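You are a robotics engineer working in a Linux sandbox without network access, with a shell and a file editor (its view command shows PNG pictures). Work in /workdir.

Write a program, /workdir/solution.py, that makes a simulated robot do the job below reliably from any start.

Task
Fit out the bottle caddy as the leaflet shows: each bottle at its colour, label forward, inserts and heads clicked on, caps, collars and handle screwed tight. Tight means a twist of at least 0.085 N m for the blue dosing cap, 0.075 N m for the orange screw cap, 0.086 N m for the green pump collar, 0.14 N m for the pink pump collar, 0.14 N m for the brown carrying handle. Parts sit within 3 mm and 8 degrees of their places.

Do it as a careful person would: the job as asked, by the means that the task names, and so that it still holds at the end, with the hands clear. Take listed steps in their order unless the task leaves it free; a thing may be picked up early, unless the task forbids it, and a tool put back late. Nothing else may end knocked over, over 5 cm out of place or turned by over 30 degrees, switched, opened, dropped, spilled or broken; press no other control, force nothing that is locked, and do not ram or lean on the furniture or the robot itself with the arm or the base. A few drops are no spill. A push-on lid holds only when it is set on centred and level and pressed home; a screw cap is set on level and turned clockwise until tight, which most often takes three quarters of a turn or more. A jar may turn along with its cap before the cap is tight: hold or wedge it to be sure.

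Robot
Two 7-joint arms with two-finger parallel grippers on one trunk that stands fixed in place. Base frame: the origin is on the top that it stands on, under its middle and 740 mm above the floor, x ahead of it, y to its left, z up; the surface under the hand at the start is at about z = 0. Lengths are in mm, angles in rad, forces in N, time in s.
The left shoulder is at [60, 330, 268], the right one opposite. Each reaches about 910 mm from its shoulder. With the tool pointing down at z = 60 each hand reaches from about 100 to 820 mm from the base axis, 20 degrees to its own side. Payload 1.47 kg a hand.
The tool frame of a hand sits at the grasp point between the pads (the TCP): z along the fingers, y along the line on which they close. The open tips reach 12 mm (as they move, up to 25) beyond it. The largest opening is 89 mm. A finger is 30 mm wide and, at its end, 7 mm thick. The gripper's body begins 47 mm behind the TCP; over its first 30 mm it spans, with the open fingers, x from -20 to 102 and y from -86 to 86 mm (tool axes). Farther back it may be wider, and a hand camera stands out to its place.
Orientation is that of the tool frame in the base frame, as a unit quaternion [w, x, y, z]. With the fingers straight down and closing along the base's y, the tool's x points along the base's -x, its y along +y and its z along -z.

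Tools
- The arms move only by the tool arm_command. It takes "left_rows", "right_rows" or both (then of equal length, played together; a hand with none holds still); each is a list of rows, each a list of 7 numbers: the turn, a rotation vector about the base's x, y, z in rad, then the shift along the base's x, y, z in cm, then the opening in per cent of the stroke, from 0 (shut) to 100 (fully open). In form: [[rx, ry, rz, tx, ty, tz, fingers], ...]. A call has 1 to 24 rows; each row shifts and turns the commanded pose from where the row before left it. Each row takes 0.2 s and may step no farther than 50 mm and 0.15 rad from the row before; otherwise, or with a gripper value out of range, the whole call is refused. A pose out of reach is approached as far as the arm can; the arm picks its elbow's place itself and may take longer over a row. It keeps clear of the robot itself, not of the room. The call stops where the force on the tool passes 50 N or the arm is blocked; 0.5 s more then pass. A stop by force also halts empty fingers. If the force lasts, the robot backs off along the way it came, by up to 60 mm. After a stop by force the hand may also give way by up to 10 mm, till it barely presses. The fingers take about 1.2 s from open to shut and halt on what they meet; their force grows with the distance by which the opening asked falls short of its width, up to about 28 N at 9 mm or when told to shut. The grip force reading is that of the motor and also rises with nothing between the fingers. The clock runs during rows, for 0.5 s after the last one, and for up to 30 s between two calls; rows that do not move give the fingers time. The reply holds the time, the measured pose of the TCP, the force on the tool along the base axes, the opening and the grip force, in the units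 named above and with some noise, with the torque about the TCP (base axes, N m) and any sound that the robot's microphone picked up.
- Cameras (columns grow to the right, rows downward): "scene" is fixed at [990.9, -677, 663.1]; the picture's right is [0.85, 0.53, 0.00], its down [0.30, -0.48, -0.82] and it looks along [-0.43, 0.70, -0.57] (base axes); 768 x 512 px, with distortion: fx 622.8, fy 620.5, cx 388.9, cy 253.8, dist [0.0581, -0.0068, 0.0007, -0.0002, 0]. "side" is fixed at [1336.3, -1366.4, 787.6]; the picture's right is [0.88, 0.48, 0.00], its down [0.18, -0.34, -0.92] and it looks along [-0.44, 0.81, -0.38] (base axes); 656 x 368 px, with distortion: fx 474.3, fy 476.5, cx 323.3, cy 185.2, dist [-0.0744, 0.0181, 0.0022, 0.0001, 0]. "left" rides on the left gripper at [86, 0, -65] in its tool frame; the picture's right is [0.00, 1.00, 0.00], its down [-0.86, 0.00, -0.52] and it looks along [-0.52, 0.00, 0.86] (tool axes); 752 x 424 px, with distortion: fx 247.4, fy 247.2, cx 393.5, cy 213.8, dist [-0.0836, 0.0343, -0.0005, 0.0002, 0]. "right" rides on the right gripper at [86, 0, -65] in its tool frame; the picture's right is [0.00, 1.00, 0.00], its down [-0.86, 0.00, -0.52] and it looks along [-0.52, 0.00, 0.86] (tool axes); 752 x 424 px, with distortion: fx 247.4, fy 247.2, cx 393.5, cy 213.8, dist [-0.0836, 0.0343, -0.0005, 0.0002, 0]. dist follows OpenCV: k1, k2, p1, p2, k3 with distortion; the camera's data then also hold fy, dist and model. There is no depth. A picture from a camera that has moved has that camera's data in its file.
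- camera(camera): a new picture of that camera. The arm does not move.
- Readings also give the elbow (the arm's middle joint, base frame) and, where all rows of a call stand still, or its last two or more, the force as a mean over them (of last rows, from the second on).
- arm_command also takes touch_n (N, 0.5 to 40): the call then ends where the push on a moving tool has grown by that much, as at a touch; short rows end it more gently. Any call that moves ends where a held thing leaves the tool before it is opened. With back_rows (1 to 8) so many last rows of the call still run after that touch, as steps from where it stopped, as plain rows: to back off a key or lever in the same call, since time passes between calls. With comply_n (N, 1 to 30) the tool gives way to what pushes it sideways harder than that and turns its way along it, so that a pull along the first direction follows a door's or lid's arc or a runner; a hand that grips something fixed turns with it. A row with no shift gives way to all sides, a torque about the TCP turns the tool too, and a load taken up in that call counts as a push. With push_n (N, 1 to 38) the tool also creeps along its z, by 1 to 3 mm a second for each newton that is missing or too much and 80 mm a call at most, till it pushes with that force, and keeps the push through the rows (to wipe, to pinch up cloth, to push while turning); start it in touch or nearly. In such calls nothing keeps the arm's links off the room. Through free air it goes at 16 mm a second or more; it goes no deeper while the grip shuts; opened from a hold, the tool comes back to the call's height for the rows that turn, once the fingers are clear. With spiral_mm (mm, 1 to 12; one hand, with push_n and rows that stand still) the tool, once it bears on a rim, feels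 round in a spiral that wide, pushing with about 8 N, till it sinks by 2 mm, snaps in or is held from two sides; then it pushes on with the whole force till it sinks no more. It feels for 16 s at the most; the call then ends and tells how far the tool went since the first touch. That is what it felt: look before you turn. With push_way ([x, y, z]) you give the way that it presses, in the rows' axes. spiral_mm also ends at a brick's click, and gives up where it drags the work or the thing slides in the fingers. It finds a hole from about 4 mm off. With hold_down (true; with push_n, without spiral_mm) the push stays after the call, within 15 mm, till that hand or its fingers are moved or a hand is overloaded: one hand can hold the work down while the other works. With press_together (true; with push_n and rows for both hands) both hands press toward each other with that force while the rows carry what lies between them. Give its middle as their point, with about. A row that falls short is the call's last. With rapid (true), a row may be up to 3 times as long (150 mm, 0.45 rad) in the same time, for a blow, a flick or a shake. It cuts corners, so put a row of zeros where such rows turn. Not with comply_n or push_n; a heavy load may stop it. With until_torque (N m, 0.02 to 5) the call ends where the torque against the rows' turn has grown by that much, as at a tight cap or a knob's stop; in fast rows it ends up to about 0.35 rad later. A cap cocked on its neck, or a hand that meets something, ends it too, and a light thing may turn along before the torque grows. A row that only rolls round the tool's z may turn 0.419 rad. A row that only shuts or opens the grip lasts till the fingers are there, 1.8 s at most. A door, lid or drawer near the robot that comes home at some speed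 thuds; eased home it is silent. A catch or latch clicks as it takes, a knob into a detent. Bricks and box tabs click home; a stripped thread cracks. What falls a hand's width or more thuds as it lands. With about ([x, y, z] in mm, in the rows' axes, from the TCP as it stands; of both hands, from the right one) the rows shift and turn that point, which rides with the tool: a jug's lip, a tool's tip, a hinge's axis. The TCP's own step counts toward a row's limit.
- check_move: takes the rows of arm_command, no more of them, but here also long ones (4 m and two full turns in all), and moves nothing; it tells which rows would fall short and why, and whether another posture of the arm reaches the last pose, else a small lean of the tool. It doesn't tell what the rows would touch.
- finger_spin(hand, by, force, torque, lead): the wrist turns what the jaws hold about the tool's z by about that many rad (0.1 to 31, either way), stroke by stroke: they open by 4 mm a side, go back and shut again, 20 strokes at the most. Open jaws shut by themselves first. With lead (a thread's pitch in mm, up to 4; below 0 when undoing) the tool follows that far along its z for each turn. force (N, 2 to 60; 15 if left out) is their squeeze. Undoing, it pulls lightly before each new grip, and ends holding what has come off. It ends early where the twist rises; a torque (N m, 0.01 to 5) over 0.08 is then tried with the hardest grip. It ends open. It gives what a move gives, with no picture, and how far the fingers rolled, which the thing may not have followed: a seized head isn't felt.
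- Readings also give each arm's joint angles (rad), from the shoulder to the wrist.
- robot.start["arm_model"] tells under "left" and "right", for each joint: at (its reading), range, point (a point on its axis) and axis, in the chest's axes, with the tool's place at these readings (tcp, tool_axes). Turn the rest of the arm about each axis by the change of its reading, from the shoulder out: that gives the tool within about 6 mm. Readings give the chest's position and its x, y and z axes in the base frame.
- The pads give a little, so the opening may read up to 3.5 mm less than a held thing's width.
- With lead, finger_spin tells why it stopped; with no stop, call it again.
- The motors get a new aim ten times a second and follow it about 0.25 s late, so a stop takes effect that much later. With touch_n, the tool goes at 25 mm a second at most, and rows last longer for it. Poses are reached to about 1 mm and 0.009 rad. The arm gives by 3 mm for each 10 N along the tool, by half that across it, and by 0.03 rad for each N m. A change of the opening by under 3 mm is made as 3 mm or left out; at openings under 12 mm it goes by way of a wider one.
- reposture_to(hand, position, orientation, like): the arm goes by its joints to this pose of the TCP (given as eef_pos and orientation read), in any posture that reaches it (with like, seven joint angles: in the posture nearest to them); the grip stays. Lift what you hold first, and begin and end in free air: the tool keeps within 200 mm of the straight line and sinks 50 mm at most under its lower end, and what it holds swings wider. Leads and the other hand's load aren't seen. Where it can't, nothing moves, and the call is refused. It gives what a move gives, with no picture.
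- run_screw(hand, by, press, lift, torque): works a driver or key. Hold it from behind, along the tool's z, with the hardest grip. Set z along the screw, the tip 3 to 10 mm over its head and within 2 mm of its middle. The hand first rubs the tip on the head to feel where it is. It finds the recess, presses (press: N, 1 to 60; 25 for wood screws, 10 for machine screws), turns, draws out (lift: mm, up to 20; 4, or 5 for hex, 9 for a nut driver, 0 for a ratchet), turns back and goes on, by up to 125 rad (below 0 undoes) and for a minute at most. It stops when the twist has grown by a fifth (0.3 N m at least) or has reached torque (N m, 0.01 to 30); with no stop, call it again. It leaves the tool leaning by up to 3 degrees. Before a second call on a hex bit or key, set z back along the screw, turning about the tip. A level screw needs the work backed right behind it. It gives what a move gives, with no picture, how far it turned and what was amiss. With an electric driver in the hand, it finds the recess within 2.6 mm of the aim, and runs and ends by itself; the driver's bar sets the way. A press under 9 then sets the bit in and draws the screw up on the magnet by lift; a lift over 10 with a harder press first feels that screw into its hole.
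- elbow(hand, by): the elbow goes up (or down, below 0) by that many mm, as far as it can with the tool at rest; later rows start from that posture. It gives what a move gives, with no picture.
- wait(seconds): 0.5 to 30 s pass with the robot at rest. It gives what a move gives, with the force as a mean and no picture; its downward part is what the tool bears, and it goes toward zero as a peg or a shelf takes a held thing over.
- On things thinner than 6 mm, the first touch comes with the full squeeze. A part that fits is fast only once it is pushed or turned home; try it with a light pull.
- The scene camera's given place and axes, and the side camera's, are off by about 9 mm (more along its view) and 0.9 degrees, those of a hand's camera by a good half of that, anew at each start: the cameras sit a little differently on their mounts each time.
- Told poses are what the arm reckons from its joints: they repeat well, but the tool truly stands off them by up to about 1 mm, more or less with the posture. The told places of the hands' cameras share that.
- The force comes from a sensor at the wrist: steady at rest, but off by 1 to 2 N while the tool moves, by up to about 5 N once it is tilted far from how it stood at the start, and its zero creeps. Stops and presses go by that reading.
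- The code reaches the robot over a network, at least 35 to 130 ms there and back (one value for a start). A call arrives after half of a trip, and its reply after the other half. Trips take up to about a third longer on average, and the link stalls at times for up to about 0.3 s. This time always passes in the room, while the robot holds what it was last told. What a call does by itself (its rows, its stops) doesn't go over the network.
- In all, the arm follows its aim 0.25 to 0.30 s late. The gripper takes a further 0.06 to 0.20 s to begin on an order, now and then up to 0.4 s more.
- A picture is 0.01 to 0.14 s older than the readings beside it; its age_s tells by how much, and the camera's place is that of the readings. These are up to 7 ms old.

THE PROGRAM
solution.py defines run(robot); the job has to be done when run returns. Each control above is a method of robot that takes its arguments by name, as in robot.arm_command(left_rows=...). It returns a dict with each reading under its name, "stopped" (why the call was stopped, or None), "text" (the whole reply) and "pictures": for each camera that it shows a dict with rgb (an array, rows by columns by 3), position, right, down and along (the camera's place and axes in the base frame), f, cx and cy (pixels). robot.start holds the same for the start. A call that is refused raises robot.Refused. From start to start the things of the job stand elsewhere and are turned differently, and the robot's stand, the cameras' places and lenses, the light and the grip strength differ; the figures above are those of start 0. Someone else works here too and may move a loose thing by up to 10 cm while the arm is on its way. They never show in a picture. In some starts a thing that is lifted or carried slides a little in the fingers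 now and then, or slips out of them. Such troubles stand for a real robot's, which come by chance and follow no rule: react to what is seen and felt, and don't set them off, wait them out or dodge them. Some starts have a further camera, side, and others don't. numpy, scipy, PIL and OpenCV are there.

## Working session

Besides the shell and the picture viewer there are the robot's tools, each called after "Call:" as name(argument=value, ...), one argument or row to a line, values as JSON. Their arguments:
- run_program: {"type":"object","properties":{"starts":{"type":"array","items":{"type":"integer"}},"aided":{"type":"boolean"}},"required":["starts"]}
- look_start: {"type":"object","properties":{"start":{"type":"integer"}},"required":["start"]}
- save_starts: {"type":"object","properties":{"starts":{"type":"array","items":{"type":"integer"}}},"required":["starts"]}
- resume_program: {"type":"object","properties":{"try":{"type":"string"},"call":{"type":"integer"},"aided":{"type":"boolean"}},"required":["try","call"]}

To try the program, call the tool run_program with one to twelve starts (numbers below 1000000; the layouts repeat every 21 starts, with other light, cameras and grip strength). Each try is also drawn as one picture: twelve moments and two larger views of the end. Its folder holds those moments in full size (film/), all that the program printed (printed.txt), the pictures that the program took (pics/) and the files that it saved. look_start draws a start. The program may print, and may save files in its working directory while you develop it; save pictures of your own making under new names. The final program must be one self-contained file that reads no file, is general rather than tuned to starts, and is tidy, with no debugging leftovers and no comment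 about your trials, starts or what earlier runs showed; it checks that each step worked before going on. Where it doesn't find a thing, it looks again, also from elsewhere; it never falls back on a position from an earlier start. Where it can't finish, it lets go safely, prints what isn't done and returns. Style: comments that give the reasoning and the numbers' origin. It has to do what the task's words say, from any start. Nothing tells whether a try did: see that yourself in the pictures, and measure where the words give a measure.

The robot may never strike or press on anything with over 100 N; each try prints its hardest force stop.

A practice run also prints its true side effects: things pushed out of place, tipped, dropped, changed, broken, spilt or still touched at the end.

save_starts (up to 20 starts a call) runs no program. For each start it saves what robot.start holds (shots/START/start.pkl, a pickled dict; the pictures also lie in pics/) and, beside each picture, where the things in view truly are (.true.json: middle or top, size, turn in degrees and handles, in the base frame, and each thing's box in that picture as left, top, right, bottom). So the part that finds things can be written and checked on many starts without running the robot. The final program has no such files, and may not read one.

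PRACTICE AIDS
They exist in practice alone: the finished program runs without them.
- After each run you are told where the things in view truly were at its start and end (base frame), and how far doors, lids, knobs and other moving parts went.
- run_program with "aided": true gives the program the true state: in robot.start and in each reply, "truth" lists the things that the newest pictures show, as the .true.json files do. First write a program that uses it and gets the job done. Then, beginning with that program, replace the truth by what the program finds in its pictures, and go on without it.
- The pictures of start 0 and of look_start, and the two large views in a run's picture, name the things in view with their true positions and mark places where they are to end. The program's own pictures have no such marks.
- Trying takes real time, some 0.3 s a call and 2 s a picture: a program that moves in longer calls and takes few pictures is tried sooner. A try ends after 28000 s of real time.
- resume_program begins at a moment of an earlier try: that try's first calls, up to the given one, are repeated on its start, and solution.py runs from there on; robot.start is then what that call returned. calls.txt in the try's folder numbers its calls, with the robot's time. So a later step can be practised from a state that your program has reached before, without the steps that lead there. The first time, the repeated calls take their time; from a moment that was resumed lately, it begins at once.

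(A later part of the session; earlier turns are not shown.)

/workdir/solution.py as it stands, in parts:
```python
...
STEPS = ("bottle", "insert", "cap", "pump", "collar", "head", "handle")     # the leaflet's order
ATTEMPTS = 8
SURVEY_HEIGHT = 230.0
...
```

```bash
cd /workdir; cat dev/src/26_parts.py dev/exp/hook.py; cat dev/lg.sh dev/rv.py dev/ed.py
```

```text
# For each kind of part: how high on it the finger tips go in a grip from above, and the stretch of
# it that is gripped from the side. Then three heights of its foot over the board, which follow from
# the parts' sizes: where it would catch on its seat's rim, below which it has entered, and home.
Kind = collections.namedtuple("Kind", "tips waist rim entered home")
KINDS = {"bottle": Kind(52, (40, 70), CADDY_TOP, 30, POCKET_FLOOR),
         "insert": Kind(11.5, (0, 10), 108, 104, 100),
         "cap": Kind(8, (2, 27), 110, 104, 95.3),
         "pump": Kind(91.5, (88, 90), 44, 39, 20.5),
         "collar": Kind(3, (1, 17), 110.5, 105.5, 95),
         "head": Kind(3, (1, 17), 130.5, 127, 122),
         "handle": Kind(128, (70, 110), STUD_TOP, 47.8, 37)}
# The twists (N m) that the task calls tight.
TIGHT = {"blue cap": 0.085, "orange cap": 0.075, "green collar": 0.086, "pink collar": 0.14, "brown handle": 0.14}


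class Part(Thing):
    """A loose part. lying lists the tilts at which it may rest, in degrees."""

    def __init__(self, name, shape, colour, lying):
        super().__init__(name, shape)
        self.kind, self.colour, self.lying = name.split()[-1], colour, lying
        self.sizes = KINDS[self.kind]
        self.has_front = self.kind in ("bottle", "head")
        self.lift = {"pump": 150, "bottle": 130, "handle": 110}.get(self.kind, 70)     # from its seat to clear air
        self.last_place = None      # where it was last seen or held

    def refit(self, views, others, standing=True, reaches=(6, 4, 3, 2, 1.5, 1)):
        """Fits it from where it is thought to be, and returns its agreement. What is nearly upright
        on a broad foot stands flat; pumps and the handle may lean in their holders."""
        flat_foot = standing and self.kind not in ("pump", "handle") and self.pose.tilt < 0.14
        if flat_foot:
            self.pose = self.pose.turned(rotvec(swing(self.pose.axis, Z)), self.middle)
        lean = 0.002 if flat_foot else 0.1
        return fit(self, views, others, [5, 5, 1.5 if standing else 4, lean, lean, 0.2 if self.has_front else 0.002], reaches)

    def attitudes(self, tilt):
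        """Its attitudes at one tilt, so closely spaced that no point is over 4 mm from one of them."""
        if tilt == 0:
            return [turn(Z * roll) for roll in (np.arange(0, PI / 2, PI / 12) if self.kind == "bottle" else [0.0])]
        headings = np.linspace(0, 2 * PI, math.ceil(PI * self.shape.radius / 4), endpoint=False)
        return [turn(Z * side) @ turn(Y * math.radians(tilt)) for side in headings]

    def search(self, evidence, views, board, others, guesses=()):
        """Fits the guesses and the best candidates to the pictures, keeps the best of them and
        tells how well that fits."""
        candidates = [candidate for tilt in (0, *self.lying) for candidate in
                      evidence.candidates(self.shape, self.attitudes(tilt), board, 6 if self.kind == "pump" else 0, 3)]
        best = max((score for score, _ in candidates), default=0)
        results = [(0.0, self.pose)]
        for self.pose in [*guesses, *(pose for score, pose in candidates if score > 0.75 * best)]:
            near = best_views(views, self.middle, 8)
            fit(self, near, others, [6, 6, 3, 0.2, 0.2, 0.2], (8, 6, 4, 3))
            self.find_front(near, others)
            results.append((fit(self, near, others, [3, 3, 3, 0.2, 0.2, 0.2], (3, 2, 1.5, 1)), self.pose))
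        score, self.pose = max(results, key=lambda result: result[0])
        return score

    def find_front(self, views, others):
        """Turns a bottle or a head about its axis so that its label or nozzle lies on what is
        white in the pictures. Returns by how much that beats the best turn of 45 degrees or more."""
        if not self.has_front:
            return 1.0
        mark = self.shape.pieces[-1].corners
        mark = mark.mean(axis=0) + 0.6 * (mark - mark.mean(axis=0))
        angles = np.linspace(-PI, PI, 4 if self.kind == "bottle" else 48, endpoint=False)
        start, scores = self.pose, []
        for angle in angles:
            self.pose = start.spun(angle)
            points, seen = self.pose(mark), [0.15] * 3     # a face that no view shows may be the one
            for view in views:
                pixels, inside = view.project(points)
                inside &= view.cast(points, [self, *others])[1] == WHITE
                seen += list(families(view.colours(pixels))[inside, WHITE] if inside.any() else [])
            scores.append(np.mean(seen))
        scores = np.array(scores)
        self.pose = start.spun(angles[scores.argmax()])
        return scores.max() - scores[np.abs(wrap(angles - angles[scores.argmax()])) > PI / 4].max()


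def best_views(views, point, count):
    """The nearest views that have the point in the picture."""
    seeing = [view for view in views if view.project(point)[1]]
    return sorted(seeing, key=lambda view: norm(view.pose.p - point))[:count]


def make_parts():
    """All parts, the large ones first: each one found is ruled out for those that follow."""
    small = (30, 60, 90)
    return {part.name: part for part in [
        Part("blue bottle", bottle_shape(BLUE, 25), BLUE, [90]),
        Part("green bottle", bottle_shape(GREEN, 17), GREEN, [90]),
        Part("orange bottle", bottle_shape(WARM, 20), WARM, [90]),
        Part("pink bottle", bottle_shape(PINK, 29), PINK, [90]),
        Part("brown handle", HANDLE, WARM, [85]),
        Part("blue cap", Shape(drum(BLUE, 36.7, 31)), BLUE, [90]),
        Part("orange cap", Shape(drum(WARM, 31.7, 28)), WARM, [90]),
        Part("pink collar", collar_shape(PINK, 40.8), PINK, small),
        Part("green collar", collar_shape(GREEN, 28.8), GREEN, small),
        Part("pink pump", pump_shape(PINK, 29), PINK, [80]),
        Part("green pump", pump_shape(GREEN, 17), GREEN, [85]),
        Part("pink head", head_shape(PINK, 26, 12), PINK, small),
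        Part("green head", head_shape(GREEN, 16, 3), GREEN, small),
        Part("blue insert", insert_shape(BLUE, 25, 21, 15.6, 13.5, 10), BLUE, small),
        Part("orange insert", insert_shape(WARM, 20, 18, 11.4, 9, 4), WARM, small)]}
# ---- development hooks ----
import os, pickle, time, traceback, resource, builtins
np.set_printoptions(precision=1, suppress=True, linewidth=220, formatter={'float_kind': lambda v: '%.1f' % v})
_log = open('log.txt', 'w', buffering=1); _obs = open('obs.pkl', 'wb'); _S = dict(n=0, t=0.0, job=None, truth={}, depth=0)
_NAMES={'brown handle':'brown carrying handle','blue cap':'blue dosing cap','orange cap':'orange screw cap','pink collar':'pink pump collar','green collar':'green pump collar','pink pump':'thick foam pump','green pump':'thin spray pump','pink head':'pink foam head','green head':'green spray head','blue insert':'pale blue pour spout','orange insert':'pale orange dropper plug','caddy':'wooden bottle caddy'}
def _p(tag, *a): builtins.print(tag, _S['n'], '%.0fs' % _S['t'], *a, file=_log)
def print(*a): _p('!!', *a); _S['last'] = a
def _ps(P): return 'None' if P is None else '%s t%.1f y%.1f' % (P.p, np.degrees(P.tilt), np.degrees(heading(P.R[:, 0])))
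_call = Link.call
def _call2(self, name, **k):
    _S['n'] += 1
    r = _call(self, name, **k); _S['t'] = self.readings['time']
    for t in r.get('truth') or []: _S['truth'][t['name']] = dict(t, n=_S['n'])
    h = k.get('hand') or k.get('camera') or ('left' if 'left_rows' in k else 'right')
    rows = k.get(h + '_rows'); opts = {a: b for a, b in k.items() if not a.endswith('rows') and a not in ('hand', 'camera', 'position', 'orientation', 'like')}
    heard = [l for l in r.get('text','').split('\n') if 'heard' in l or 'reach' in l]
    if name == 'camera': _p('. ', 'camera', h)
    else: _p('. ', h[0], name[:3], len(rows or []), opts or '', np.array(r[h + '_eef_pos']), 'F', np.array(r[h + '_force']), 'Tz%.3f o%.1f j1 %.2f j7 %.2f' % (r[h + '_torque'][2], r[h + '_opening'], r[h + '_joint angles'][0], r[h + '_joint angles'][6]), (r['stopped'] or '')[:150], *heard)
    return r
Link.call = _call2
def _state():
    j = _S['job']; w = j.world
    return dict(n=_S['n'], poses={t.name: t.pose and (t.pose.R, t.pose.p) for t in (w.board, w.caddy, w.stand, w.leaflet, *w.parts.values())}, fitted=[p.name for p in w.fitted],
                last={p.name: p.last_place for p in w.parts.values()},
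                hands={h.name: dict(mount=(h.mount.R, h.mount.p), balance=h.balance, opening=h.opening, asked=h.asked, load=h.load and h.load.name, hold=h.hold and (h.hold.R, h.hold.p), aim=(h.aim.R, h.aim.p), offset=(h.offset.R, h.offset.p), parked=h.parked, joints=h.joints) for h in j.hands})
_look = Hand.look
def _look2(self):
    v = _look(self); pickle.dump(dict(_state(), kind='view', hand=self.name, tool=(v.tool.R, v.tool.p), truth={k: t for k, t in _S['truth'].items() if t['n'] == _S['n']}), _obs); _obs.flush(); return v
Hand.look = _look2
def _err(part, pose=None):
    pose = pose or part.pose; t = _S['truth'].get(_NAMES.get(part.name, part.name))
    if pose is None or t is None: return ''
    return 'err%s t%.0f/%.0f y%.0f/%.0f age%d' % (pose((part.shape.low + part.shape.high) / 2) - t['centre'], np.degrees(pose.tilt), t['tilt'], np.degrees(heading(pose.R[:, 1])), t['yaw'], _S['n'] - t['n'])
def _trace(owner, name, after=None):
    f = owner[name] if isinstance(owner, dict) else getattr(owner, name)
    def g(*a, **k):
        names = [x.name for x in a if isinstance(x, (Thing, Hand))]
        if after is None: _p('> ', name, *names)
        r = f(*a, **k)
        if after and not (name == 'refit' and 'reaches' in k and r > 0.28): _p('< ', name, *names, after(r, *a))
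        return r
    owner.__setitem__(name, g) if isinstance(owner, dict) else setattr(owner, name, g)
for _n in 'pick set_down place press screw square_bottle fasten let_go'.split(): _trace(globals(), _n)
for _n in 'survey review examine shift free_up put_aside recover'.split(): _trace(Job, _n)
_trace(Hand, 'swing_to')
_trace(globals(), 'look_over', lambda r, h, w, p: '%.1f %.1f lean %.1f turn %.1f ' % (r[0], r[1], np.degrees(r[2]), np.degrees(r[3])) + _err(p))
_fit = fit
def fit(thing, views, others, *a, **k):
    if thing.name != 'load': return _fit(thing, views, others, *a, **k)
    P = thing.pose; b = agreement(thing, views, others); r = _fit(thing, views, others, *a, **k); T = views[0].tool
    _S['load'] = '%.2f>%.2f d%s r%s ' % (b, r, (thing.middle - P(thing.shape.middle)) @ T.R, np.degrees(rotvec(thing.pose.R @ P.R.T)) @ T.R); return r
_trace(globals(), 'check_load', lambda r, h, w, v, *a: _S['load'] + _err(h.load, h.pose @ h.hold))
_trace(globals(), 'best_plan', lambda r, hs, p, *a: r and '%s lean %.0f>%.0f width %.0f open %.0f cpu %.0f' % (r.hand.name, np.degrees(angle_between((p.pose @ r.grip.tool).axis, -Z)), np.degrees(angle_between(r.end.axis, -Z)), r.grip.width, r.opening, time.process_time()))
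_trace(Part, 'refit', lambda r, p, v, *a: '%.2f nv%d %s ' % (r, len(v), _ps(p.pose)) + _err(p))
_refit = Part.refit
_trace(Part, 'search', lambda r, p, *a: '%.2f %s ' % (r, _ps(p.pose)) + _err(p))
_trace(World, 'refit_caddy', lambda r, w, v: '%s %s ' % (r, _ps(w.caddy.pose)) + _err(w.caddy))
_trace(World, 'refit_bottle', lambda r, w, b, v: '%.2f %s ' % (r, _ps(b.pose)) + _err(b))
_do = Job.do
def _do2(self, part):
    pickle.dump(dict(_state(), kind='do', part=part.name), _obs); _obs.flush(); _p('##', part.name, 'cpu %.0f' % time.process_time())
    if STOP_AT and part.kind == STOP_AT: raise Trouble('stop asked')
    return _do(self, part)
Job.do = _do2
def restore(job, s):
    w = job.world
    for t in (w.board, w.caddy, w.stand, w.leaflet, *w.parts.values()): t.pose = s['poses'][t.name] and Pose(*s['poses'][t.name])
    w.fitted = [w.parts[n] for n in s['fitted']]
    for p in w.parts.values(): p.last_place = s['last'][p.name]
    for h in job.hands:
        d = s['hands'][h.name]; h.mount, h.aim, h.offset = Pose(*d['mount']), Pose(*d['aim']), Pose(*d['offset']); h.balance, h.asked, h.parked = d['balance'], d['asked'], d['parked']
STOP_AT = None; RESUME = None
def run(robot):
    if RESUME:
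        f = open('/workdir/runs/%s/obs.pkl' % RESUME[0], 'rb')
        while not ((s := pickle.load(f))['kind'] == 'do' and s['n'] == RESUME[1]): pass
        first = pickle.load(open('/workdir/runs/%s/first.pkl' % RESUME[0], 'rb'))
        robot.start.update({k: v for k, v in first.items() if k not in robot.start}); robot.start['pictures'] = first['pictures']
        Job.unfold = lambda self: None; Job.survey0 = Job.survey; _S['n'] = RESUME[1]
        def once(self): Job.survey = Job.survey0
        Job.survey = once; World.read_survey = lambda self, v: restore(_S['job'], s)
    pickle.dump({k: (v if k != 'pictures' else {c: dict(p, rgb=None) for c, p in v.items()}) for k, v in robot.start.items()}, open('first.pkl', 'wb'))
    job = _S['job'] = Job(robot)
    try:
        try: job.work()
        except Trouble as trouble: print(f"Giving up: {trouble}.")
        job.finish()
    except Exception: print(traceback.format_exc())
    builtins.print(str(_S.get('last'))[-90:], 'cpu %.0f %dMB' % (time.process_time(), resource.getrusage(0).ru_maxrss / 1024))
#!/bin/bash
# lg.sh run [from [to]] : events (or all calls with -a)
if [ "$1" = -a ]; then A=1; shift; fi
awk -v a=${2:-0} -v b=${3:-99999} -v all=$A '($2>=a && $2<=b || $2+0==0) && (all || $1!=".")' /workdir/runs/$1/log.txt | sed 's/; the commanded pose is now the measured one//; s/stopped in row/row/; s/(\(left\|right\) hand)//; s/the force on the tool changed by as much as was asked/TOUCH/; s/ age0//; s/  */ /g' | cut -c1-${W:-170}
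"""replay helpers: views and states of a try"""
from off import *
import json
def records(run):
    f=open(f'/workdir/runs/{run}/obs.pkl','rb'); out=[]
    try:
        while True: out.append(pickle.load(f))
    except (EOFError,pickle.UnpicklingError): return out
class Try:
    def __init__(s,run): s.run=run; s.R={r['n']:r for r in records(run) if r['kind']=='view'}; s.hands={n:FakeHand(n) for n in('left','right')}; s.F=dict(zip(s.R,sorted((f[:-4] for f in glob.glob(f'/workdir/runs/{run}/pics/*.png') if '/000_' not in f),key=lambda f:int(f.split('/')[-1].split('_')[0]))[-len(s.R):]))
    def calls(s,a=0,b=1e9): return [n for n in s.R if a<=n<=b]
    def world(s,n):
        r=s.R[n]; w=World()
        for t in (w.board,w.caddy,w.stand,w.leaflet,*w.parts.values()): t.pose=r['poses'][t.name] and Pose(*r['poses'][t.name])
        w.fitted=[w.parts[k] for k in r['fitted']]
        for p in w.parts.values(): p.last_place=r['last'][p.name]
        return w
    def view(s,n,keep=False):
        r=s.R[n]; h=s.hands[r['hand']]; d=r['hands'][h.name]
        if not keep: h.mount=Pose(*d['mount']); h.balance=d['balance']
        h.opening=d['opening']; h.load=d['load'] and make_parts()[d['load']]; h.hold=d['hold'] and Pose(*d['hold'])
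        f=s.F[n]; p=json.load(open(f+'.json')); p['rgb']=np.ascontiguousarray(cv2.imread(f+'.png')[...,::-1])
        v=View(p,h,Pose(*r['tool'])); v.n=n; v.truth=r['truth']; return v
    def views(s,a,b): return [s.view(n) for n in s.calls(a,b)]
def err(part,v,pose=None):
    t=v.truth.get(NAMES.get(part.name,'wooden bottle caddy')); pose=pose or part.pose
    return 'err%s t%.1f/%.0f y%.1f/%.0f'%(pose((part.shape.low+part.shape.high)/2)-t['centre'],np.degrees(pose.tilt),t['tilt'],np.degrees(heading(pose.R[:,1])),t['yaw']) if t else '-'
def sheet(ims,cols=5,path='/tmp/a.png'):
    ims=list(ims); ims+=[ims[0]*0]*(-len(ims)%cols); cv2.imwrite(path,np.vstack([np.hstack(ims[i:i+cols]) for i in range(0,len(ims),cols)]))
import glob
def sub(f,a,b,n=1):
    f=glob.glob(f'/workdir/dev/src/{f}*.py')[0] if f.isdigit() else f
    s=open(f).read(); assert s.count(a)>=1,(f,a); open(f,'w').write(s.replace(a,b) if n==0 else s.replace(a,b,n))
def between(f,a,b,new):
    f=glob.glob(f'/workdir/dev/src/{f}*.py')[0] if f.isdigit() else f
    s=open(f).read(); i=s.index(a); j=s.index(b,i) if b else len(s); open(f,'w').write(s[:i]+new+s[j:])
```

```bash
cd /workdir; cat dev/src/10_shapes.py dev/src/20_vision.py
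```

```text
# ---------------------------------------------------------------------------------------------
# Shapes
# ---------------------------------------------------------------------------------------------

# Colour families. WARM is orange, wood and brown alike; HOLE is only darker than its rim.
BLUE, GREEN, PINK, WARM, WHITE, GREY, HOLE = range(7)
PRINT = HOLE    # in searching, where openings play no part, the last place is for printed lines


class Piece:
    """A convex solid of one colour, with points along its edges."""

    def __init__(self, corners, colour):
        hull = ConvexHull(np.array(corners, float))
        self.colour, self.corners = colour, hull.points[hull.vertices]
        self.solid = hull.volume > 0.1 * hull.area
        self.planes = np.unique(hull.equations.round(6), axis=0)
        rows = []
        for face, neighbours in enumerate(hull.neighbors):
            for k, other in enumerate(neighbours):
                normals = hull.equations[[face, other], :3]
                if other > face and norm(normals[0] - normals[1]) > 1e-5:
                    a, b = hull.points[np.delete(hull.simplices[face], k)]
                    count = math.ceil(norm(b - a) / 6)
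                    rows += [[*(a + (b - a) * (i + 0.5) / count), *unit(b - a), *normals.ravel(),
                              norm(b - a) / count, colour, 0] for i in range(count)]
        self.edges = np.array(rows)    # point, direction, both faces' normals, length, colour, known offset

    def distance(self, points):
        return (points @ self.planes[:, :3].T + self.planes[:, 3]).max(axis=1)


class Shape:
    """A union of pieces. A part's origin is the middle of its foot; z runs up, x to its front."""

    def __init__(self, *pieces):
        self.pieces, self.solids = pieces, [piece for piece in pieces if piece.solid]
        self.corners = np.vstack([piece.corners for piece in pieces])
        self.edges = np.vstack([piece.edges for piece in pieces])
        self.points = np.vstack([self.corners, self.edges[:, :3]])
        self.low, self.high = self.corners.min(axis=0), self.corners.max(axis=0)
        self.height = self.high[2]
        self.middle = np.array([0, 0, (self.low[2] + self.high[2]) / 2])
        self.radius = np.linalg.norm(self.corners - self.middle, axis=1).max()

    def distance(self, points):
        """About how far the points lie outside; negative inside."""
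        return np.min([piece.distance(points) for piece in self.solids], axis=0)

    def lattice(self, step, margin=0.0):
        """Points of a lattice in the shape, or within the margin of it."""
        counts = np.ceil((self.high - self.low + 2 * margin) / step).astype(int)
        points = (np.indices(counts).reshape(3, -1).T - (counts - 1) / 2) * step + (self.low + self.high) / 2
        return points[self.distance(points) < margin]

    def cast(self, eye, rays):
        """How far along each ray the shape is met (inf if never), and its colour there."""
        depth, colour = np.full(len(rays), np.inf), np.full(len(rays), -1)
        near = np.flatnonzero(np.linalg.norm(np.cross(rays, self.middle - eye), axis=1) < self.radius)
        for piece in self.pieces if len(near) else ():
            slope = rays[near] @ piece.planes[:, :3].T
            reach = -(piece.planes[:, :3] @ eye + piece.planes[:, 3]) / np.where(slope == 0, 1e-12, slope)
            enter = np.where(slope < 0, reach, -np.inf).max(axis=1)
            hit = (enter < np.where(slope >= 0, reach, np.inf).min(axis=1)) & (enter > 0) & (enter < depth[near])
            depth[near[hit]], colour[near[hit]] = enter[hit], piece.colour
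        return depth, colour


def ring(diameter, z, side=0.0):
    """A circle; or, given a side, a square of that side with corners rounded to the diameter."""
    angles = (np.arange(24) + 0.5) * PI / 12
    points = np.column_stack([np.cos(angles), np.sin(angles)])
    points = points * diameter / 2 * 1.005 + np.sign(points) * max(0.0, side - diameter) / 2
    return np.column_stack([points, np.full(24, z)])


def lathe(colour, *profile):
    """A piece from its (diameter, height) or (corner diameter, height, side) sections."""
    return Piece(np.vstack([ring(*section) for section in profile]), colour)


def block(colour, xs, ys, zs):
    return Piece(list(itertools.product(xs, ys, zs)), colour)


def patch(colour, outline, facing):
    """A label, tag or opening: a very flat pyramid, so that only its border is an edge."""
    outline = np.array(outline, float) + 0.05 * facing
    return Piece(np.vstack([outline, outline.mean(axis=0) + 0.1 * facing]), colour)


def rectangle(colour, xs, ys, zs, facing):
    return patch(colour, list(itertools.product(xs, ys, zs)), facing)


def nozzle(diameter, z, start, end):
    return Piece(np.vstack([ring(diameter, x) @ turn(Y * PI / 2).T + z * Z for x in (start, end)]), WHITE)


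# The parts' sizes were measured in the hand cameras' pictures and between the fingers.
def bottle_shape(colour, bore):
    return Shape(lathe(colour, (20, 0, 44), (20, 78.5, 44), (20, 84, bore + 3)),
                 lathe(colour, (bore + 4, 84), (bore + 4, 98), (bore + 3, 100)),
                 patch(HOLE, ring(bore, 100), Z),
                 rectangle(WHITE, [22.1], (-15.5, 15.5), (36.5, 70.5), X))


def insert_shape(colour, bore, height, base, tip, hole):
    return Shape(lathe(colour, (bore - 0.8, 0), (bore - 0.8, 8)),
                 lathe(colour, (bore + 4.5, 8), (bore + 4.5, 10)),
                 lathe(colour, (base, 10), (tip, height)),
                 patch(HOLE, ring(hole, height), Z))


def drum(colour, diameter, height):
    return lathe(colour, (diameter, 0), (diameter - 0.6, height - 0.6))    # the top edge is broken


def collar_shape(colour, diameter):
    return Shape(drum(colour, diameter, 18), patch(HOLE, ring(14, 17.4), Z))


def pump_shape(colour, bore):
    return Shape(lathe(WHITE, (4.5, 0), (4.5, 58)),
                 lathe(WHITE, (7, 58), (bore - 1, 66), (bore - 1, 88)),
                 lathe(colour, (bore + 5, 88), (bore + 5, 90)),
                 lathe(WHITE, (13, 90), (13, 100)),
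                 lathe(WHITE, (6, 100), (6, 110)))


def head_shape(colour, diameter, spout):
    return Shape(drum(colour, diameter, 18), nozzle(6, 12, diameter / 2 - 1, diameter / 2 + spout))


HANDLE = Shape(lathe(WARM, (22, 0), (22, 10), (16, 14)), lathe(WARM, (16, 14), (16, 118)),
               lathe(WARM, (16, 118), (34, 130), (34, 146), (24, 152)))

# The caddy's pockets: colour and place along it. Its origin lies on the board, x toward the tags.
POCKETS = {BLUE: -120.0, GREEN: -50.0, WARM: 50.0, PINK: 120.0}
CADDY_TOP, POCKET_FLOOR, STUD_TOP = 36.0, 8.0, 50.0
CADDY = Shape(block(WARM, (-35, 35), (-155, 155), (0, CADDY_TOP)),
              lathe(WHITE, (6, CADDY_TOP), (6, STUD_TOP)),
              *[piece for colour, y in POCKETS.items() for piece in (
                  rectangle(HOLE, (-23, 23), (y - 23, y + 23), [CADDY_TOP], Z),
                  rectangle(colour, (25, 33), (y - 20, y + 20), [CADDY_TOP], Z),
                  rectangle(colour, [35], (y - 20, y + 20), (12, 30), X))])
# The pumps' stand: a plate with a narrow and a wide tube, and where a pump in each has its foot.
STAND_SEATS = {GREEN: (0, -42.5, 8), PINK: (0, 42.5, 8)}
STAND = Shape(block(GREY, (-28, 28), (-70, 70), (0, 4)),
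              *[Piece(np.vstack([ring(width, 4), ring(width, 94)]) + flat(STAND_SEATS[colour]), GREY)
                for colour, width in ((GREEN, 21), (PINK, 34))])
# The leaflet is an A3 sheet that leans back at 60 degrees; its origin is the middle of its foot.
LEAFLET = Shape(Piece([(x - 148.5 * up, y, 257 * up + 1) for x in (-2, 0) for y in (-210, 210) for up in (0, 1)], WHITE))
BOARD_TOP = 8.0
BOARD = Shape(block(GREY, (-159.3, 159.3), (-389, 389), (0, BOARD_TOP)))
PEG = Shape(block(GREY, (80, 90), (90, 100), (0, 24)))     # room for the handle's peg, in the board's frame


@functools.cache
def gripper_shape(opening):
    """The gripper in its tool frame at an opening (in whole mm), as the cameras show it."""
    half, tip = opening / 2, tip_reach(opening)
    elbow_y, elbow_z = np.interp(opening, [0, 44, 89], [49, 67, 86]), np.interp(opening, [0, 44, 89], [-40, -50, -66])
    pieces = [block(GREY, (-20, 30), (-52, 52), (-62, -47)), block(GREY, (-38, 38), (-52, 52), (-150, -62)),
              block(GREY, (-58, -35), (-16, 16), (-118, -78))]
    for side in (-1, 1):
        link = [(half + 5, tip - 40), (half + 15, tip - 39), (elbow_y, elbow_z), (elbow_y, elbow_z - 12), (30, -70), (20, -47)]
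        pieces += [block(GREY, (-15, 15), (side * half, side * (half + 7)), (tip - 10, tip)),
                   block(GREY, (-15, 15), (side * half, side * (half + 10)), (tip - 41, tip - 9)),
                   Piece([(x, side * y, z) for x in (-19, 19) for y, z in link], GREY)]
    return Shape(*pieces)


@functools.cache
def gripper_points(opening):
    """Points all over the gripper, its camera and the wrist, to judge clearances by."""
    shape = Shape(*gripper_shape(opening).pieces, block(GREY, (66, 114), (-16, 16), (-104, -56)),
                  block(GREY, (30, 70), (-16, 16), (-135, -85)), lathe(GREY, (84, -260), (84, -150)))
    inside = shape.lattice(9)
    return np.vstack([shape.corners, shape.edges[::2, :3], inside[shape.distance(inside) > -9]])


class Thing:
    """A shape at a pose."""

    def __init__(self, name, shape, pose=None):
        self.name, self.shape, self.pose = name, shape, pose

    @property
    def middle(self):
        return self.pose(self.shape.middle)

    def distance(self, points):
        return self.shape.distance(self.pose.inverse()(points))

    def covers(self, points, margin=0.0):
        """Whether the points lie above or below this flat-lying box, or within a margin of it."""
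        return (np.abs(self.pose.inverse()(points)) - self.shape.high)[..., :2].max(axis=-1) < margin
# ---------------------------------------------------------------------------------------------
# Seeing
# ---------------------------------------------------------------------------------------------

# Hue (degrees, with half width) and the saturation at which each colour family sets in.
HUES = {BLUE: (215, 25, 0.12), GREEN: (128, 26, 0.14), PINK: (341, 24, 0.12), WARM: (28, 20, 0.2)}
FOUND = 0.3    # agreement from which a fit counts; right fits give 0.4 to 0.8, empty places under 0.2


def families(colours):
    """For white-balanced colours, how well (0 to 1) each fits each family, along a new last axis."""
    hsv = cv2.cvtColor(np.ascontiguousarray(colours, np.float32).reshape(-1, 1, 3), cv2.COLOR_RGB2HSV)
    hue, saturation, value = np.moveaxis(hsv.reshape(colours.shape), -1, 0)
    fits = [smoothstep(-np.abs((hue - middle + 180) % 360 - 180), -width - 4, -width + 4)
            * smoothstep(saturation, least, least + 0.1) for middle, width, least in HUES.values()]
    plain = smoothstep(-saturation, -0.35, -0.2)
    return np.stack(fits + [plain * smoothstep(value, 0.25, 0.4), plain, np.ones_like(hue)], axis=-1)


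class View:
    """A hand camera's picture, with the tool's pose when it was taken."""

    def __init__(self, picture, hand, tool):
        self.hand, self.tool, self.rgb = hand, tool, picture["rgb"]
        self.focal = np.array([picture["f"], picture["fy"]])
        self.centre = np.array([picture["cx"], picture["cy"]])
        self.lens = picture["dist"]
        self.gripper = Thing("gripper", gripper_shape(round(hand.opening)), tool)
        self.load = hand.load and Thing("load", hand.load.shape, tool @ hand.hold)

    @property
    def pose(self):
        return self.tool @ self.hand.mount

    def project(self, points):
        """Pixels of the points, and whether each lies within the picture."""
        x, y, z = np.moveaxis(self.pose.inverse()(points), -1, 0)
        ahead = z > 0.45 * np.hypot(x, y)      # farther out the lens model folds back
        x, y = x / np.where(ahead, z, 1e3), y / np.where(ahead, z, 1e3)
        k1, k2, p1, p2, k3 = self.lens
        r2 = x * x + y * y
        radial = 1 + r2 * (k1 + r2 * (k2 + r2 * k3))
        pixels = np.stack([x * radial + 2 * p1 * x * y + p2 * (r2 + 2 * x * x),
                           y * radial + 2 * p2 * x * y + p1 * (r2 + 2 * y * y)], axis=-1) * self.focal + self.centre
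        size = np.array(self.rgb.shape[1::-1])
        return pixels, ahead & (pixels > 2).all(axis=-1) & (pixels < size - 3).all(axis=-1)

    def colours(self, pixels):
        channels = [ndimage.map_coordinates(self.rgb[..., k], [pixels[..., 1], pixels[..., 0]], np.float32, 1, "nearest")
                    for k in range(3)]
        return np.stack(channels, axis=-1) * (self.hand.balance / 255)

    def families(self):
        """Each pixel's fit to the families, for searching: white means lighter than its surroundings
        here, and grey the board's dark grey."""
        fits = families(self.rgb * (self.hand.balance / 255).astype(np.float32))
        value = self.rgb.min(axis=2)
        fits[..., WHITE] *= smoothstep(value / (cv2.medianBlur(value, 61) + 1.0), 1.08, 1.3)
        fits[..., GREY] *= 1 - value / np.percentile(value, 80)
        fits[..., PRINT] = smoothstep(cv2.morphologyEx(cv2.blur(value, (3, 3)), cv2.MORPH_GRADIENT, np.ones((5, 5))), 8, 20)
        return fits

    def unhidden(self):
        """Which pixels the gripper leaves free."""
        mask = np.ones(self.rgb.shape[:2], np.uint8)
        for piece in self.gripper.shape.pieces:
            pixels, seen = self.project(self.tool(piece.edges[:, :3]))
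            if seen.any():
                cv2.fillConvexPoly(mask, cv2.convexHull(pixels[seen].astype(np.int32)), 0)
        return cv2.erode(mask, np.ones((9, 9), np.uint8))

    def cast(self, points, things):
        """Depth and colour of what is met first on the way to each point: thing, gripper or load."""
        eye = self.pose.p
        rays = (points - eye) / np.linalg.norm(points - eye, axis=1, keepdims=True)
        depth, colour = np.full(len(points), np.inf), np.full(len(points), -1)
        for thing in {self.gripper, self.load, *things} - {None}:
            reach, shade = thing.shape.cast(thing.pose.inverse()(eye), rays @ thing.pose.R)
            depth, colour = np.minimum(depth, reach), np.where(reach < depth, shade, colour)
        return depth, colour

    def profiles(self, points, along, across, reach):
        """Colours across edges, every half pixel; with the offsets in pixels and the pixels per mm."""
        pixels = self.project(points)[0]
        normal = (self.project(points + 0.1 * along)[0] - pixels) @ [[0, 1], [-1, 0]]
        normal /= np.linalg.norm(normal, axis=1, keepdims=True) + 1e-12
        scale = ((self.project(points + 0.1 * across)[0] - pixels) * normal).sum(axis=1) * 10
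        normal, scale = normal * np.sign(scale)[:, None], np.abs(scale)
        steps = 2 * int(np.clip(reach * np.median(scale), 2, 25)) + 4
        offsets = np.arange(-steps, steps + 1) / 2
        return self.colours(pixels[:, None] + offsets[:, None] * normal[:, None]), offsets[4:-4], scale


def best_edges(colours, gate, offsets, spread):
    """For each profile the offset of the best edge, near ones preferred, and its clarity (0 to 1).
    The lens blurs light, not the stored values, so edges are placed with the gamma undone."""
    step, rise = (np.linalg.norm(values[:, 6:-2] - values[:, 2:-6], axis=2) for values in (colours, colours ** 2.2))
    step /= 0.5 + np.linalg.norm(colours[:, 4:-4], axis=2)
    peaks = np.zeros(rise.shape)
    peaks[:, 1:-1] = gate[:, 1:-1] * (rise[:, 1:-1] >= rise[:, :-2]) * (rise[:, 1:-1] > rise[:, 2:])
    merit = peaks * np.sqrt(step) * np.exp(-0.5 * (offsets / spread[:, None]) ** 2)
    rows, best = np.arange(len(rise)), np.clip(merit.argmax(axis=1), 1, len(offsets) - 2)
    before, peak, after = (rise[rows, best + k] for k in (-1, 0, 1))
    fine = np.clip(0.25 * (after - before) / np.maximum(2 * peak - before - after, 1e-6), -0.25, 0.25)
    return offsets[best] + fine, peaks[rows, best] * smoothstep(step[rows, best], 0.03, 0.12)


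class Edges:
    """A thing's edges as one view should show them, and how far off (mm) the picture has them."""

    def __init__(self, view, thing, others, reach):
        pose, table = thing.pose, thing.shape.edges
        sight = table[:, :3] - pose.inverse()(view.pose.p)
        faces = table[:, 6:9], table[:, 9:12]
        front = [(normal * sight).sum(axis=1) < 0 for normal in faces]
        outline = front[0] != front[1]
        keep = outline | (front[0] & ((faces[0] * faces[1]).sum(axis=1) < 0.5))    # or a sharp crease
        keep[keep] = view.project(pose(table[keep, :3]))[1]
        table, sight, outline = table[keep], sight[keep], outline[keep]
        across = np.cross(table[:, 3:6], sight)
        seen_length = table[:, 12] * np.linalg.norm(across, axis=1) / np.linalg.norm(sight, axis=1)
        across /= np.linalg.norm(across, axis=1, keepdims=True) + 1e-12
        across *= np.where((across * (table[:, 6:9] + table[:, 9:12])).sum(axis=1) < 0, -1, 1)[:, None]
        points, across, colour = pose(table[:, :3]), across @ pose.R.T, table[:, 13].astype(int)
        # An edge counts where nothing hides it and its inner side shows its own colour.
        depth, shade = (values.reshape(3, -1) for values in view.cast(
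            np.vstack([points + gap * across for gap in (0.2, -0.3, 1.2)]), [thing, *others]))
        distance = np.linalg.norm(sight, axis=1)
        keep = (depth[0] > distance - 1.2) & (shade[1] == colour) & (depth[2] > distance - 8)
        self.points, self.across, self.local = points[keep], across[keep], table[keep]
        self.points += self.across * self.local[:, 14:]
        self.offset = self.clarity = self.weight = self.error = np.zeros(0)
        if not keep.any():
            return
        colour, outline, beyond = colour[keep], outline[keep], shade[2, keep]
        colours, offsets, scale = view.profiles(self.points, self.local[:, 3:6] @ pose.R.T, self.across, reach)
        own = np.take_along_axis(families(colours), colour[:, None, None], axis=2)[..., 0]
        # Inside an edge the colour must be the piece's own. Outside it should be another, unless the
        # thing goes on there; an opening must be darker than its rim.
        distinct = outline & (beyond != colour) & (colour != HOLE)
        gate = own[:, :-8] * np.where((distinct & (colour < WHITE))[:, None], 1 - 0.85 * own[:, 8:], 1.0)
        gate *= np.where((colour == HOLE)[:, None], (colours[:, 6:-2] - colours[:, 2:-6]).sum(axis=2) > 0, 1.0)
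        found, self.clarity = best_edges(colours, gate, offsets, np.maximum(0.7 * reach * scale, 1.2))
        self.offset = found / scale
        self.error = np.hypot(0.35 / scale, 0.15)     # a third of a pixel, and the model's own error
        self.weight = seen_length[keep] * np.where(distinct | (colour == HOLE), 1.0, 0.25)

    def weights(self, reach):
        """Least-squares weights. Neighbours share their errors, so 25 mm of edge count as one
        measurement and a whole view as 12 at most; offsets beyond the reach are outliers."""
        share = self.weight * self.clarity / max(25.0, self.weight.sum() / 12)
        return share / self.error ** 2 / (1 + (self.offset / np.maximum(0.6 * reach, 1.5 * self.error)) ** 2) ** 2


def slopes(points, across, about):
    """How a shift and a turn about a point move edge points across their edges."""
    return np.hstack([across, np.cross(points - about, across)])


def fit(thing, views, others, leeway, reaches=(8, 6, 4, 3, 2, 1.5, 1), axes=np.eye(3), pivot=None):
    """Moves the thing so that its edges meet those in the views. leeway is how far it may be off:
    three shifts and three turns along the given axes, about a pivot in it (else its middle).
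    Returns its agreement with the views."""
    frame = np.kron(np.eye(2), axes)
    prior = frame @ np.diag(1 / np.square(leeway)) @ frame.T
    start, pivot = thing.pose, thing.shape.middle if pivot is None else pivot
    for reach in reaches:
        moved = np.r_[thing.pose(pivot) - start(pivot), rotvec(thing.pose.R @ start.R.T)]
        matrix, pull = prior.copy(), -prior @ moved
        for view in views:
            edges = Edges(view, thing, others, reach)
            J = slopes(edges.points, edges.across, thing.pose(pivot))
            weighted = J.T * edges.weights(reach)
            matrix, pull = matrix + weighted @ J, pull + weighted @ edges.offset
        change = np.linalg.solve(matrix, pull)
        thing.pose = thing.pose.turned(change[3:], thing.pose(pivot)).shifted(change[:3])
    return agreement(thing, views, others)


def agreement(thing, views, others):
    """The share of the thing's visible edges that the pictures show within about a millimetre.
    For a thing that is hardly in view it stays at FOUND: that is neither proof nor disproof."""
    found, expected = 16 * FOUND, 16.0
    for view in views:
        edges = Edges(view, thing, others, 1.5)
        weight = edges.weight / edges.error
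        found += (weight * edges.clarity * np.exp(-0.5 * edges.offset ** 2 / (0.5 + edges.error ** 2))).sum()
        expected += weight.sum()
    return found / expected
```

```bash
cd /workdir/dev; python build.py exp/hook.py; sed -i 's/^ATTEMPTS = 8/ATTEMPTS = 2/' ../solution.py; grep -n "^ATTEMPTS" ../solution.py; cat build.py; ls ../runs | tail -5
```

```text
1869:ATTEMPTS = 2
"""build.py [experiment]: dev/src/*.py -> dev/lib.py and solution.py"""
import sys, glob
src=''.join(open(f).read().rstrip('\n')+'\n\n\n' for f in sorted(glob.glob('/workdir/dev/src/*.py'))).rstrip('\n')+'\n'
open('/workdir/dev/lib.py','w').write(src)
for extra in sys.argv[1:]: src+='\n\n'+open(extra).read()
open('/workdir/solution.py','w').write(src)
compile(src,'solution.py','exec')
022_start16
023_start2
023_start6
024_start2
024_start6
```

Call:
run_program(
  starts=[2,6,1],
  aided=true,
)

```text
start 2: the program ran to its end; ended at 287 s after 181 calls; force stops 0; side effects: none; picture: runs/025_start2/film.png
truly, at the start (base frame, mm): wooden bottle caddy middle [402.0, -83.0, 33.0], turned -100.0 degrees; blue bottle middle [402.0, -378.0, 58.0], turned 90.0 degrees; green bottle middle [526.0, -257.0, 58.0], turned 9.0 degrees; orange bottle middle [503.0, -417.0, 58.0], turned -73.0 degrees; pink bottle middle [388.0, -305.0, 58.0], turned 123.0 degrees; thin spray pump middle [405.0, 137.0, 71.0], turned 90.0 degrees; thick foam pump middle [482.0, 192.0, 20.0], turned -11.0 degrees; pale blue pour spout middle [647.0, -266.0, 19.0], turned -69.0 degrees; blue dosing cap middle [572.0, -388.0, 24.0], turned -50.0 degrees; pale orange dropper plug middle [583.0, -35.0, 17.0], turned -139.0 degrees; orange screw cap middle [550.0, -159.0, 22.0], turned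 -172.0 degrees; green pump collar middle [562.0, 171.0, 17.0], turned -5.0 degrees; green spray head middle [573.0, 289.0, 17.0], turned 121.0 degrees; pink pump collar middle [513.0, 78.0, 17.0], turned 160.0 degrees; pink foam head middle [517.0, 216.0, 17.0], turned 90.0 degrees; brown carrying handle middle [629.0, 14.0, 19.0], turned -82.0 degrees
truly, at the end (base frame, mm): wooden bottle caddy middle [402.0, -83.0, 33.0], turned -100.0 degrees; blue bottle middle [423.0, 35.0, 66.0], turned -100.0 degrees; green bottle middle [411.0, -34.0, 66.0], turned -100.0 degrees; orange bottle middle [503.0, -417.0, 58.0], turned -73.0 degrees; pink bottle middle [388.0, -305.0, 58.0], turned 123.0 degrees; thin spray pump middle [405.0, 137.0, 71.0], turned 90.0 degrees; thick foam pump middle [482.0, 192.0, 20.0], turned -11.0 degrees; pale blue pour spout middle [647.0, -266.0, 19.0], turned -69.0 degrees; blue dosing cap middle [572.0, -388.0, 24.0], turned -50.0 degrees; pale orange dropper plug middle [583.0, -35.0, 17.0], turned -139.0 degrees; orange screw cap middle [550.0, -159.0, 22.0], turned -172.0 degrees; green pump collar middle [562.0, 171.0, 17.0], turned -5.0 degrees; green spray head middle [573.0, 289.0, 17.0], turned 121.0 degrees; pink pump collar middle [513.0, 78.0, 17.0], turned 160.0 degrees; pink foam head middle [517.0, 216.0, 17.0], turned 90.0 degrees; brown carrying handle middle [629.0, 14.0, 19.0], turned -82.0 degrees
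green collar, pink pump, green pump, pink head, green head, blue insert, orange insert.',) cpu 63 285MB

start 6: the program ran to its end; ended at 742 s after 554 calls; force stops 0; side effects: none; picture: runs/025_start6/film.png
truly, at the start (base frame, mm): wooden bottle caddy middle [425.0, -70.0, 33.0], turned 90.0 degrees; blue bottle middle [385.0, -314.0, 58.0], turned -47.0 degrees; green bottle middle [500.0, -285.0, 58.0], turned 90.0 degrees; orange bottle middle [472.0, -416.0, 58.0], turned -111.0 degrees; pink bottle middle [342.0, -233.0, 58.0], turned 175.0 degrees; thin spray pump middle [400.0, 145.0, 71.0], turned 90.0 degrees; thick foam pump middle [604.0, 230.0, 20.0], turned 3.0 degrees; pale blue pour spout middle [507.0, -232.0, 19.0], turned 91.0 degrees; blue dosing cap middle [567.0, -457.0, 24.0], turned -69.0 degrees; pale orange dropper plug middle [524.0, -62.0, 17.0], turned 51.0 degrees; orange screw cap middle [590.0, -212.0, 22.0], turned 90.0 degrees; green pump collar middle [602.0, 65.0, 17.0], turned -14.0 degrees; green spray head middle [559.0, 227.0, 17.0], turned -40.0 degrees; pink pump collar middle [476.0, 165.0, 17.0], turned 118.0 degrees; pink foam head middle [483.0, 225.0, 17.0], turned -5.0 degrees; brown carrying handle middle [636.0, 14.0, 18.0], turned 67.0 degrees
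truly, at the end (base frame, mm): wooden bottle caddy middle [417.0, -47.0, 33.0], turned 83.0 degrees; blue bottle middle [404.0, -167.0, 66.0], turned 83.0 degrees; green bottle middle [412.0, -98.0, 66.0], turned 83.0 degrees; orange bottle middle [423.0, 2.0, 66.0], turned 84.0 degrees; pink bottle middle [431.0, 71.0, 66.0], turned 84.0 degrees; thin spray pump middle [400.0, 145.0, 71.0], turned 90.0 degrees; thick foam pump middle [604.0, 230.0, 20.0], turned 3.0 degrees; pale blue pour spout middle [404.0, -167.0, 119.0], turned 84.0 degrees; blue dosing cap middle [404.0, -167.0, 119.0], turned -39.0 degrees; pale orange dropper plug middle [423.0, 2.0, 117.0], turned 60.0 degrees; orange screw cap middle [590.0, -212.0, 22.0], turned 90.0 degrees; green pump collar middle [602.0, 65.0, 17.0], turned -14.0 degrees; green spray head middle [559.0, 227.0, 17.0], turned -40.0 degrees; pink pump collar middle [476.0, 165.0, 17.0], turned 118.0 degrees; pink foam head middle [483.0, 225.0, 17.0], turned -5.0 degrees; brown carrying handle middle [636.0, 14.0, 18.0], turned 67.0 degrees
p, orange cap, pink collar, green collar, pink pump, green pump, pink head, green head.',) cpu 90 273MB

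start 1: the program ran to its end; ended at 209 s after 128 calls; force stops 0; side effects: none; picture: runs/025_start1/film.png
truly, at the start (base frame, mm): wooden bottle caddy middle [373.0, -74.0, 33.0], turned 97.0 degrees; blue bottle middle [321.0, -370.0, 58.0], turned 113.0 degrees; green bottle middle [486.0, -283.0, 58.0], turned 90.0 degrees; orange bottle middle [409.0, -451.0, 58.0], turned 112.0 degrees; pink bottle middle [386.0, -283.0, 58.0], turned 90.0 degrees; thin spray pump middle [385.0, 147.0, 71.0], turned 90.0 degrees; thick foam pump middle [504.0, 276.0, 21.0], turned -115.0 degrees; pale blue pour spout middle [613.0, -440.0, 19.0], turned -136.0 degrees; blue dosing cap middle [576.0, -355.0, 24.0], turned 90.0 degrees; pale orange dropper plug middle [481.0, -166.0, 17.0], turned 155.0 degrees; orange screw cap middle [576.0, -210.0, 22.0], turned 90.0 degrees; green pump collar middle [634.0, 67.0, 17.0], turned 77.0 degrees; green spray head middle [578.0, 186.0, 17.0], turned -148.0 degrees; pink pump collar middle [481.0, 94.0, 17.0], turned 101.0 degrees; pink foam head middle [524.0, 200.0, 17.0], turned 113.0 degrees; brown carrying handle middle [593.0, 8.0, 18.0], turned 78.0 degrees
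truly, at the end (base frame, mm): wooden bottle caddy middle [373.0, -74.0, 33.0], turned 97.0 degrees; blue bottle middle [477.0, -388.0, 58.0], turned 31.0 degrees; green bottle middle [486.0, -283.0, 58.0], turned 90.0 degrees; orange bottle middle [409.0, -451.0, 58.0], turned 112.0 degrees; pink bottle middle [386.0, -283.0, 58.0], turned 90.0 degrees; thin spray pump middle [385.0, 147.0, 71.0], turned 90.0 degrees; thick foam pump middle [504.0, 276.0, 21.0], turned -115.0 degrees; pale blue pour spout middle [613.0, -440.0, 19.0], turned -136.0 degrees; blue dosing cap middle [576.0, -355.0, 24.0], turned 90.0 degrees; pale orange dropper plug middle [481.0, -166.0, 17.0], turned 155.0 degrees; orange screw cap middle [576.0, -210.0, 22.0], turned 90.0 degrees; green pump collar middle [634.0, 67.0, 17.0], turned 77.0 degrees; green spray head middle [578.0, 186.0, 17.0], turned -148.0 degrees; pink pump collar middle [481.0, 94.0, 17.0], turned 101.0 degrees; pink foam head middle [524.0, 200.0, 17.0], turned 113.0 degrees; brown carrying handle middle [593.0, 8.0, 18.0], turned 78.0 degrees
green collar, pink pump, green pump, pink head, green head, blue insert, orange insert.',) cpu 64 257MB
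```

```bash
cd /workdir/dev; ./lg.sh 025_start1 | tail -n +18 | head -50
```

```text
< 62 90s search blue insert board 0.57 [614.3 -439.1 7.6] t0.4 y-0.9 err[1.3 0.9 -0.8] t0/0 y89/-136
< 62 90s search orange insert board 0.62 [481.6 -165.7 6.8] t0.7 y0.8 err[0.7 0.4 -1.1] t1/0 y91/155
## 62 90s blue bottle cpu 57
< 62 90s best_plan blue bottle None
> 62 90s free_up blue bottle
> 62 90s shift blue bottle
< 62 90s best_plan blue bottle None
< 62 90s best_plan blue bottle right lean 20>20 width 44 open 58 cpu 59
> 62 90s swing_to left
> 65 125s pick blue bottle
< 74 133s refit blue bottle 0.65 nv2 [321.0 -370.2 6.9] t0.0 y21.7 err[0.2 -0.1 -1.0] t0/0 y112/113
< 79 139s refit blue bottle 0.63 nv3 [320.7 -370.4 6.7] t0.0 y22.3 err[-0.1 -0.4 -1.3] t0/0 y112/113
< 82 142s check_load right 0.38>0.46 d[-0.6 0.1 -0.7] r[-0.5 -1.2 -1.0] err[-0.2 -0.1 -1.4] t0/0 y112/112
> 82 142s set_down right
< 86 147s check_load right 0.90>0.90 d[-0.1 -0.0 0.1] r[0.2 0.1 -0.0] err[0.9 1.1 -1.6] t0/0 y30/31
> 89 153s let_go right
> 92 156s examine blue bottle
< 105 174s search blue bottle board 0.58 [478.5 -387.7 7.3] t0.2 y-58.8 err[1.4 0.4 -0.6] t0/0 y31/31
< 105 174s best_plan blue bottle right lean 0>0 width 44 open 58 cpu 61
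> 105 174s pick blue bottle
< 108 179s refit blue cap 0.15 nv1 [577.4 -354.5 5.9] t0.0 y2.3 err[1.4 0.5 -2.9] t0/0 y92/90
!! 108 179s blue bottle: the blue cap is not where it was
> 108 179s recover blue bottle
> 108 179s review
> 108 179s swing_to right
> 119 193s swing_to right
< 124 199s refit_caddy True [372.9 -74.3 8.0] t0.0 y6.8 err[-0.1 -0.3 0.0] t0/0 y97/97
< 124 199s search blue cap board 0.49 [577.2 -354.9 6.2] t0.9 y1.6 err[1.5 0.1 -2.6] t1/0 y92/90
< 124 199s best_plan blue bottle right lean 0>0 width 44 open 58 cpu 63
> 124 199s pick blue bottle
< 127 207s refit blue cap 0.16 nv1 [577.3 -354.7 5.7] t0.0 y1.6 err[1.3 0.3 -3.1] t0/0 y92/90
!! 127 207s blue bottle: the blue cap is not where it was
!! 127 207s Giving up: the blue bottle could not be fitted.
!! 128 209s Not done: blue bottle, green bottle, orange bottle, pink bottle, brown handle, blue cap, orange cap, pink collar, green collar, pink pump, green pump, pink he
```

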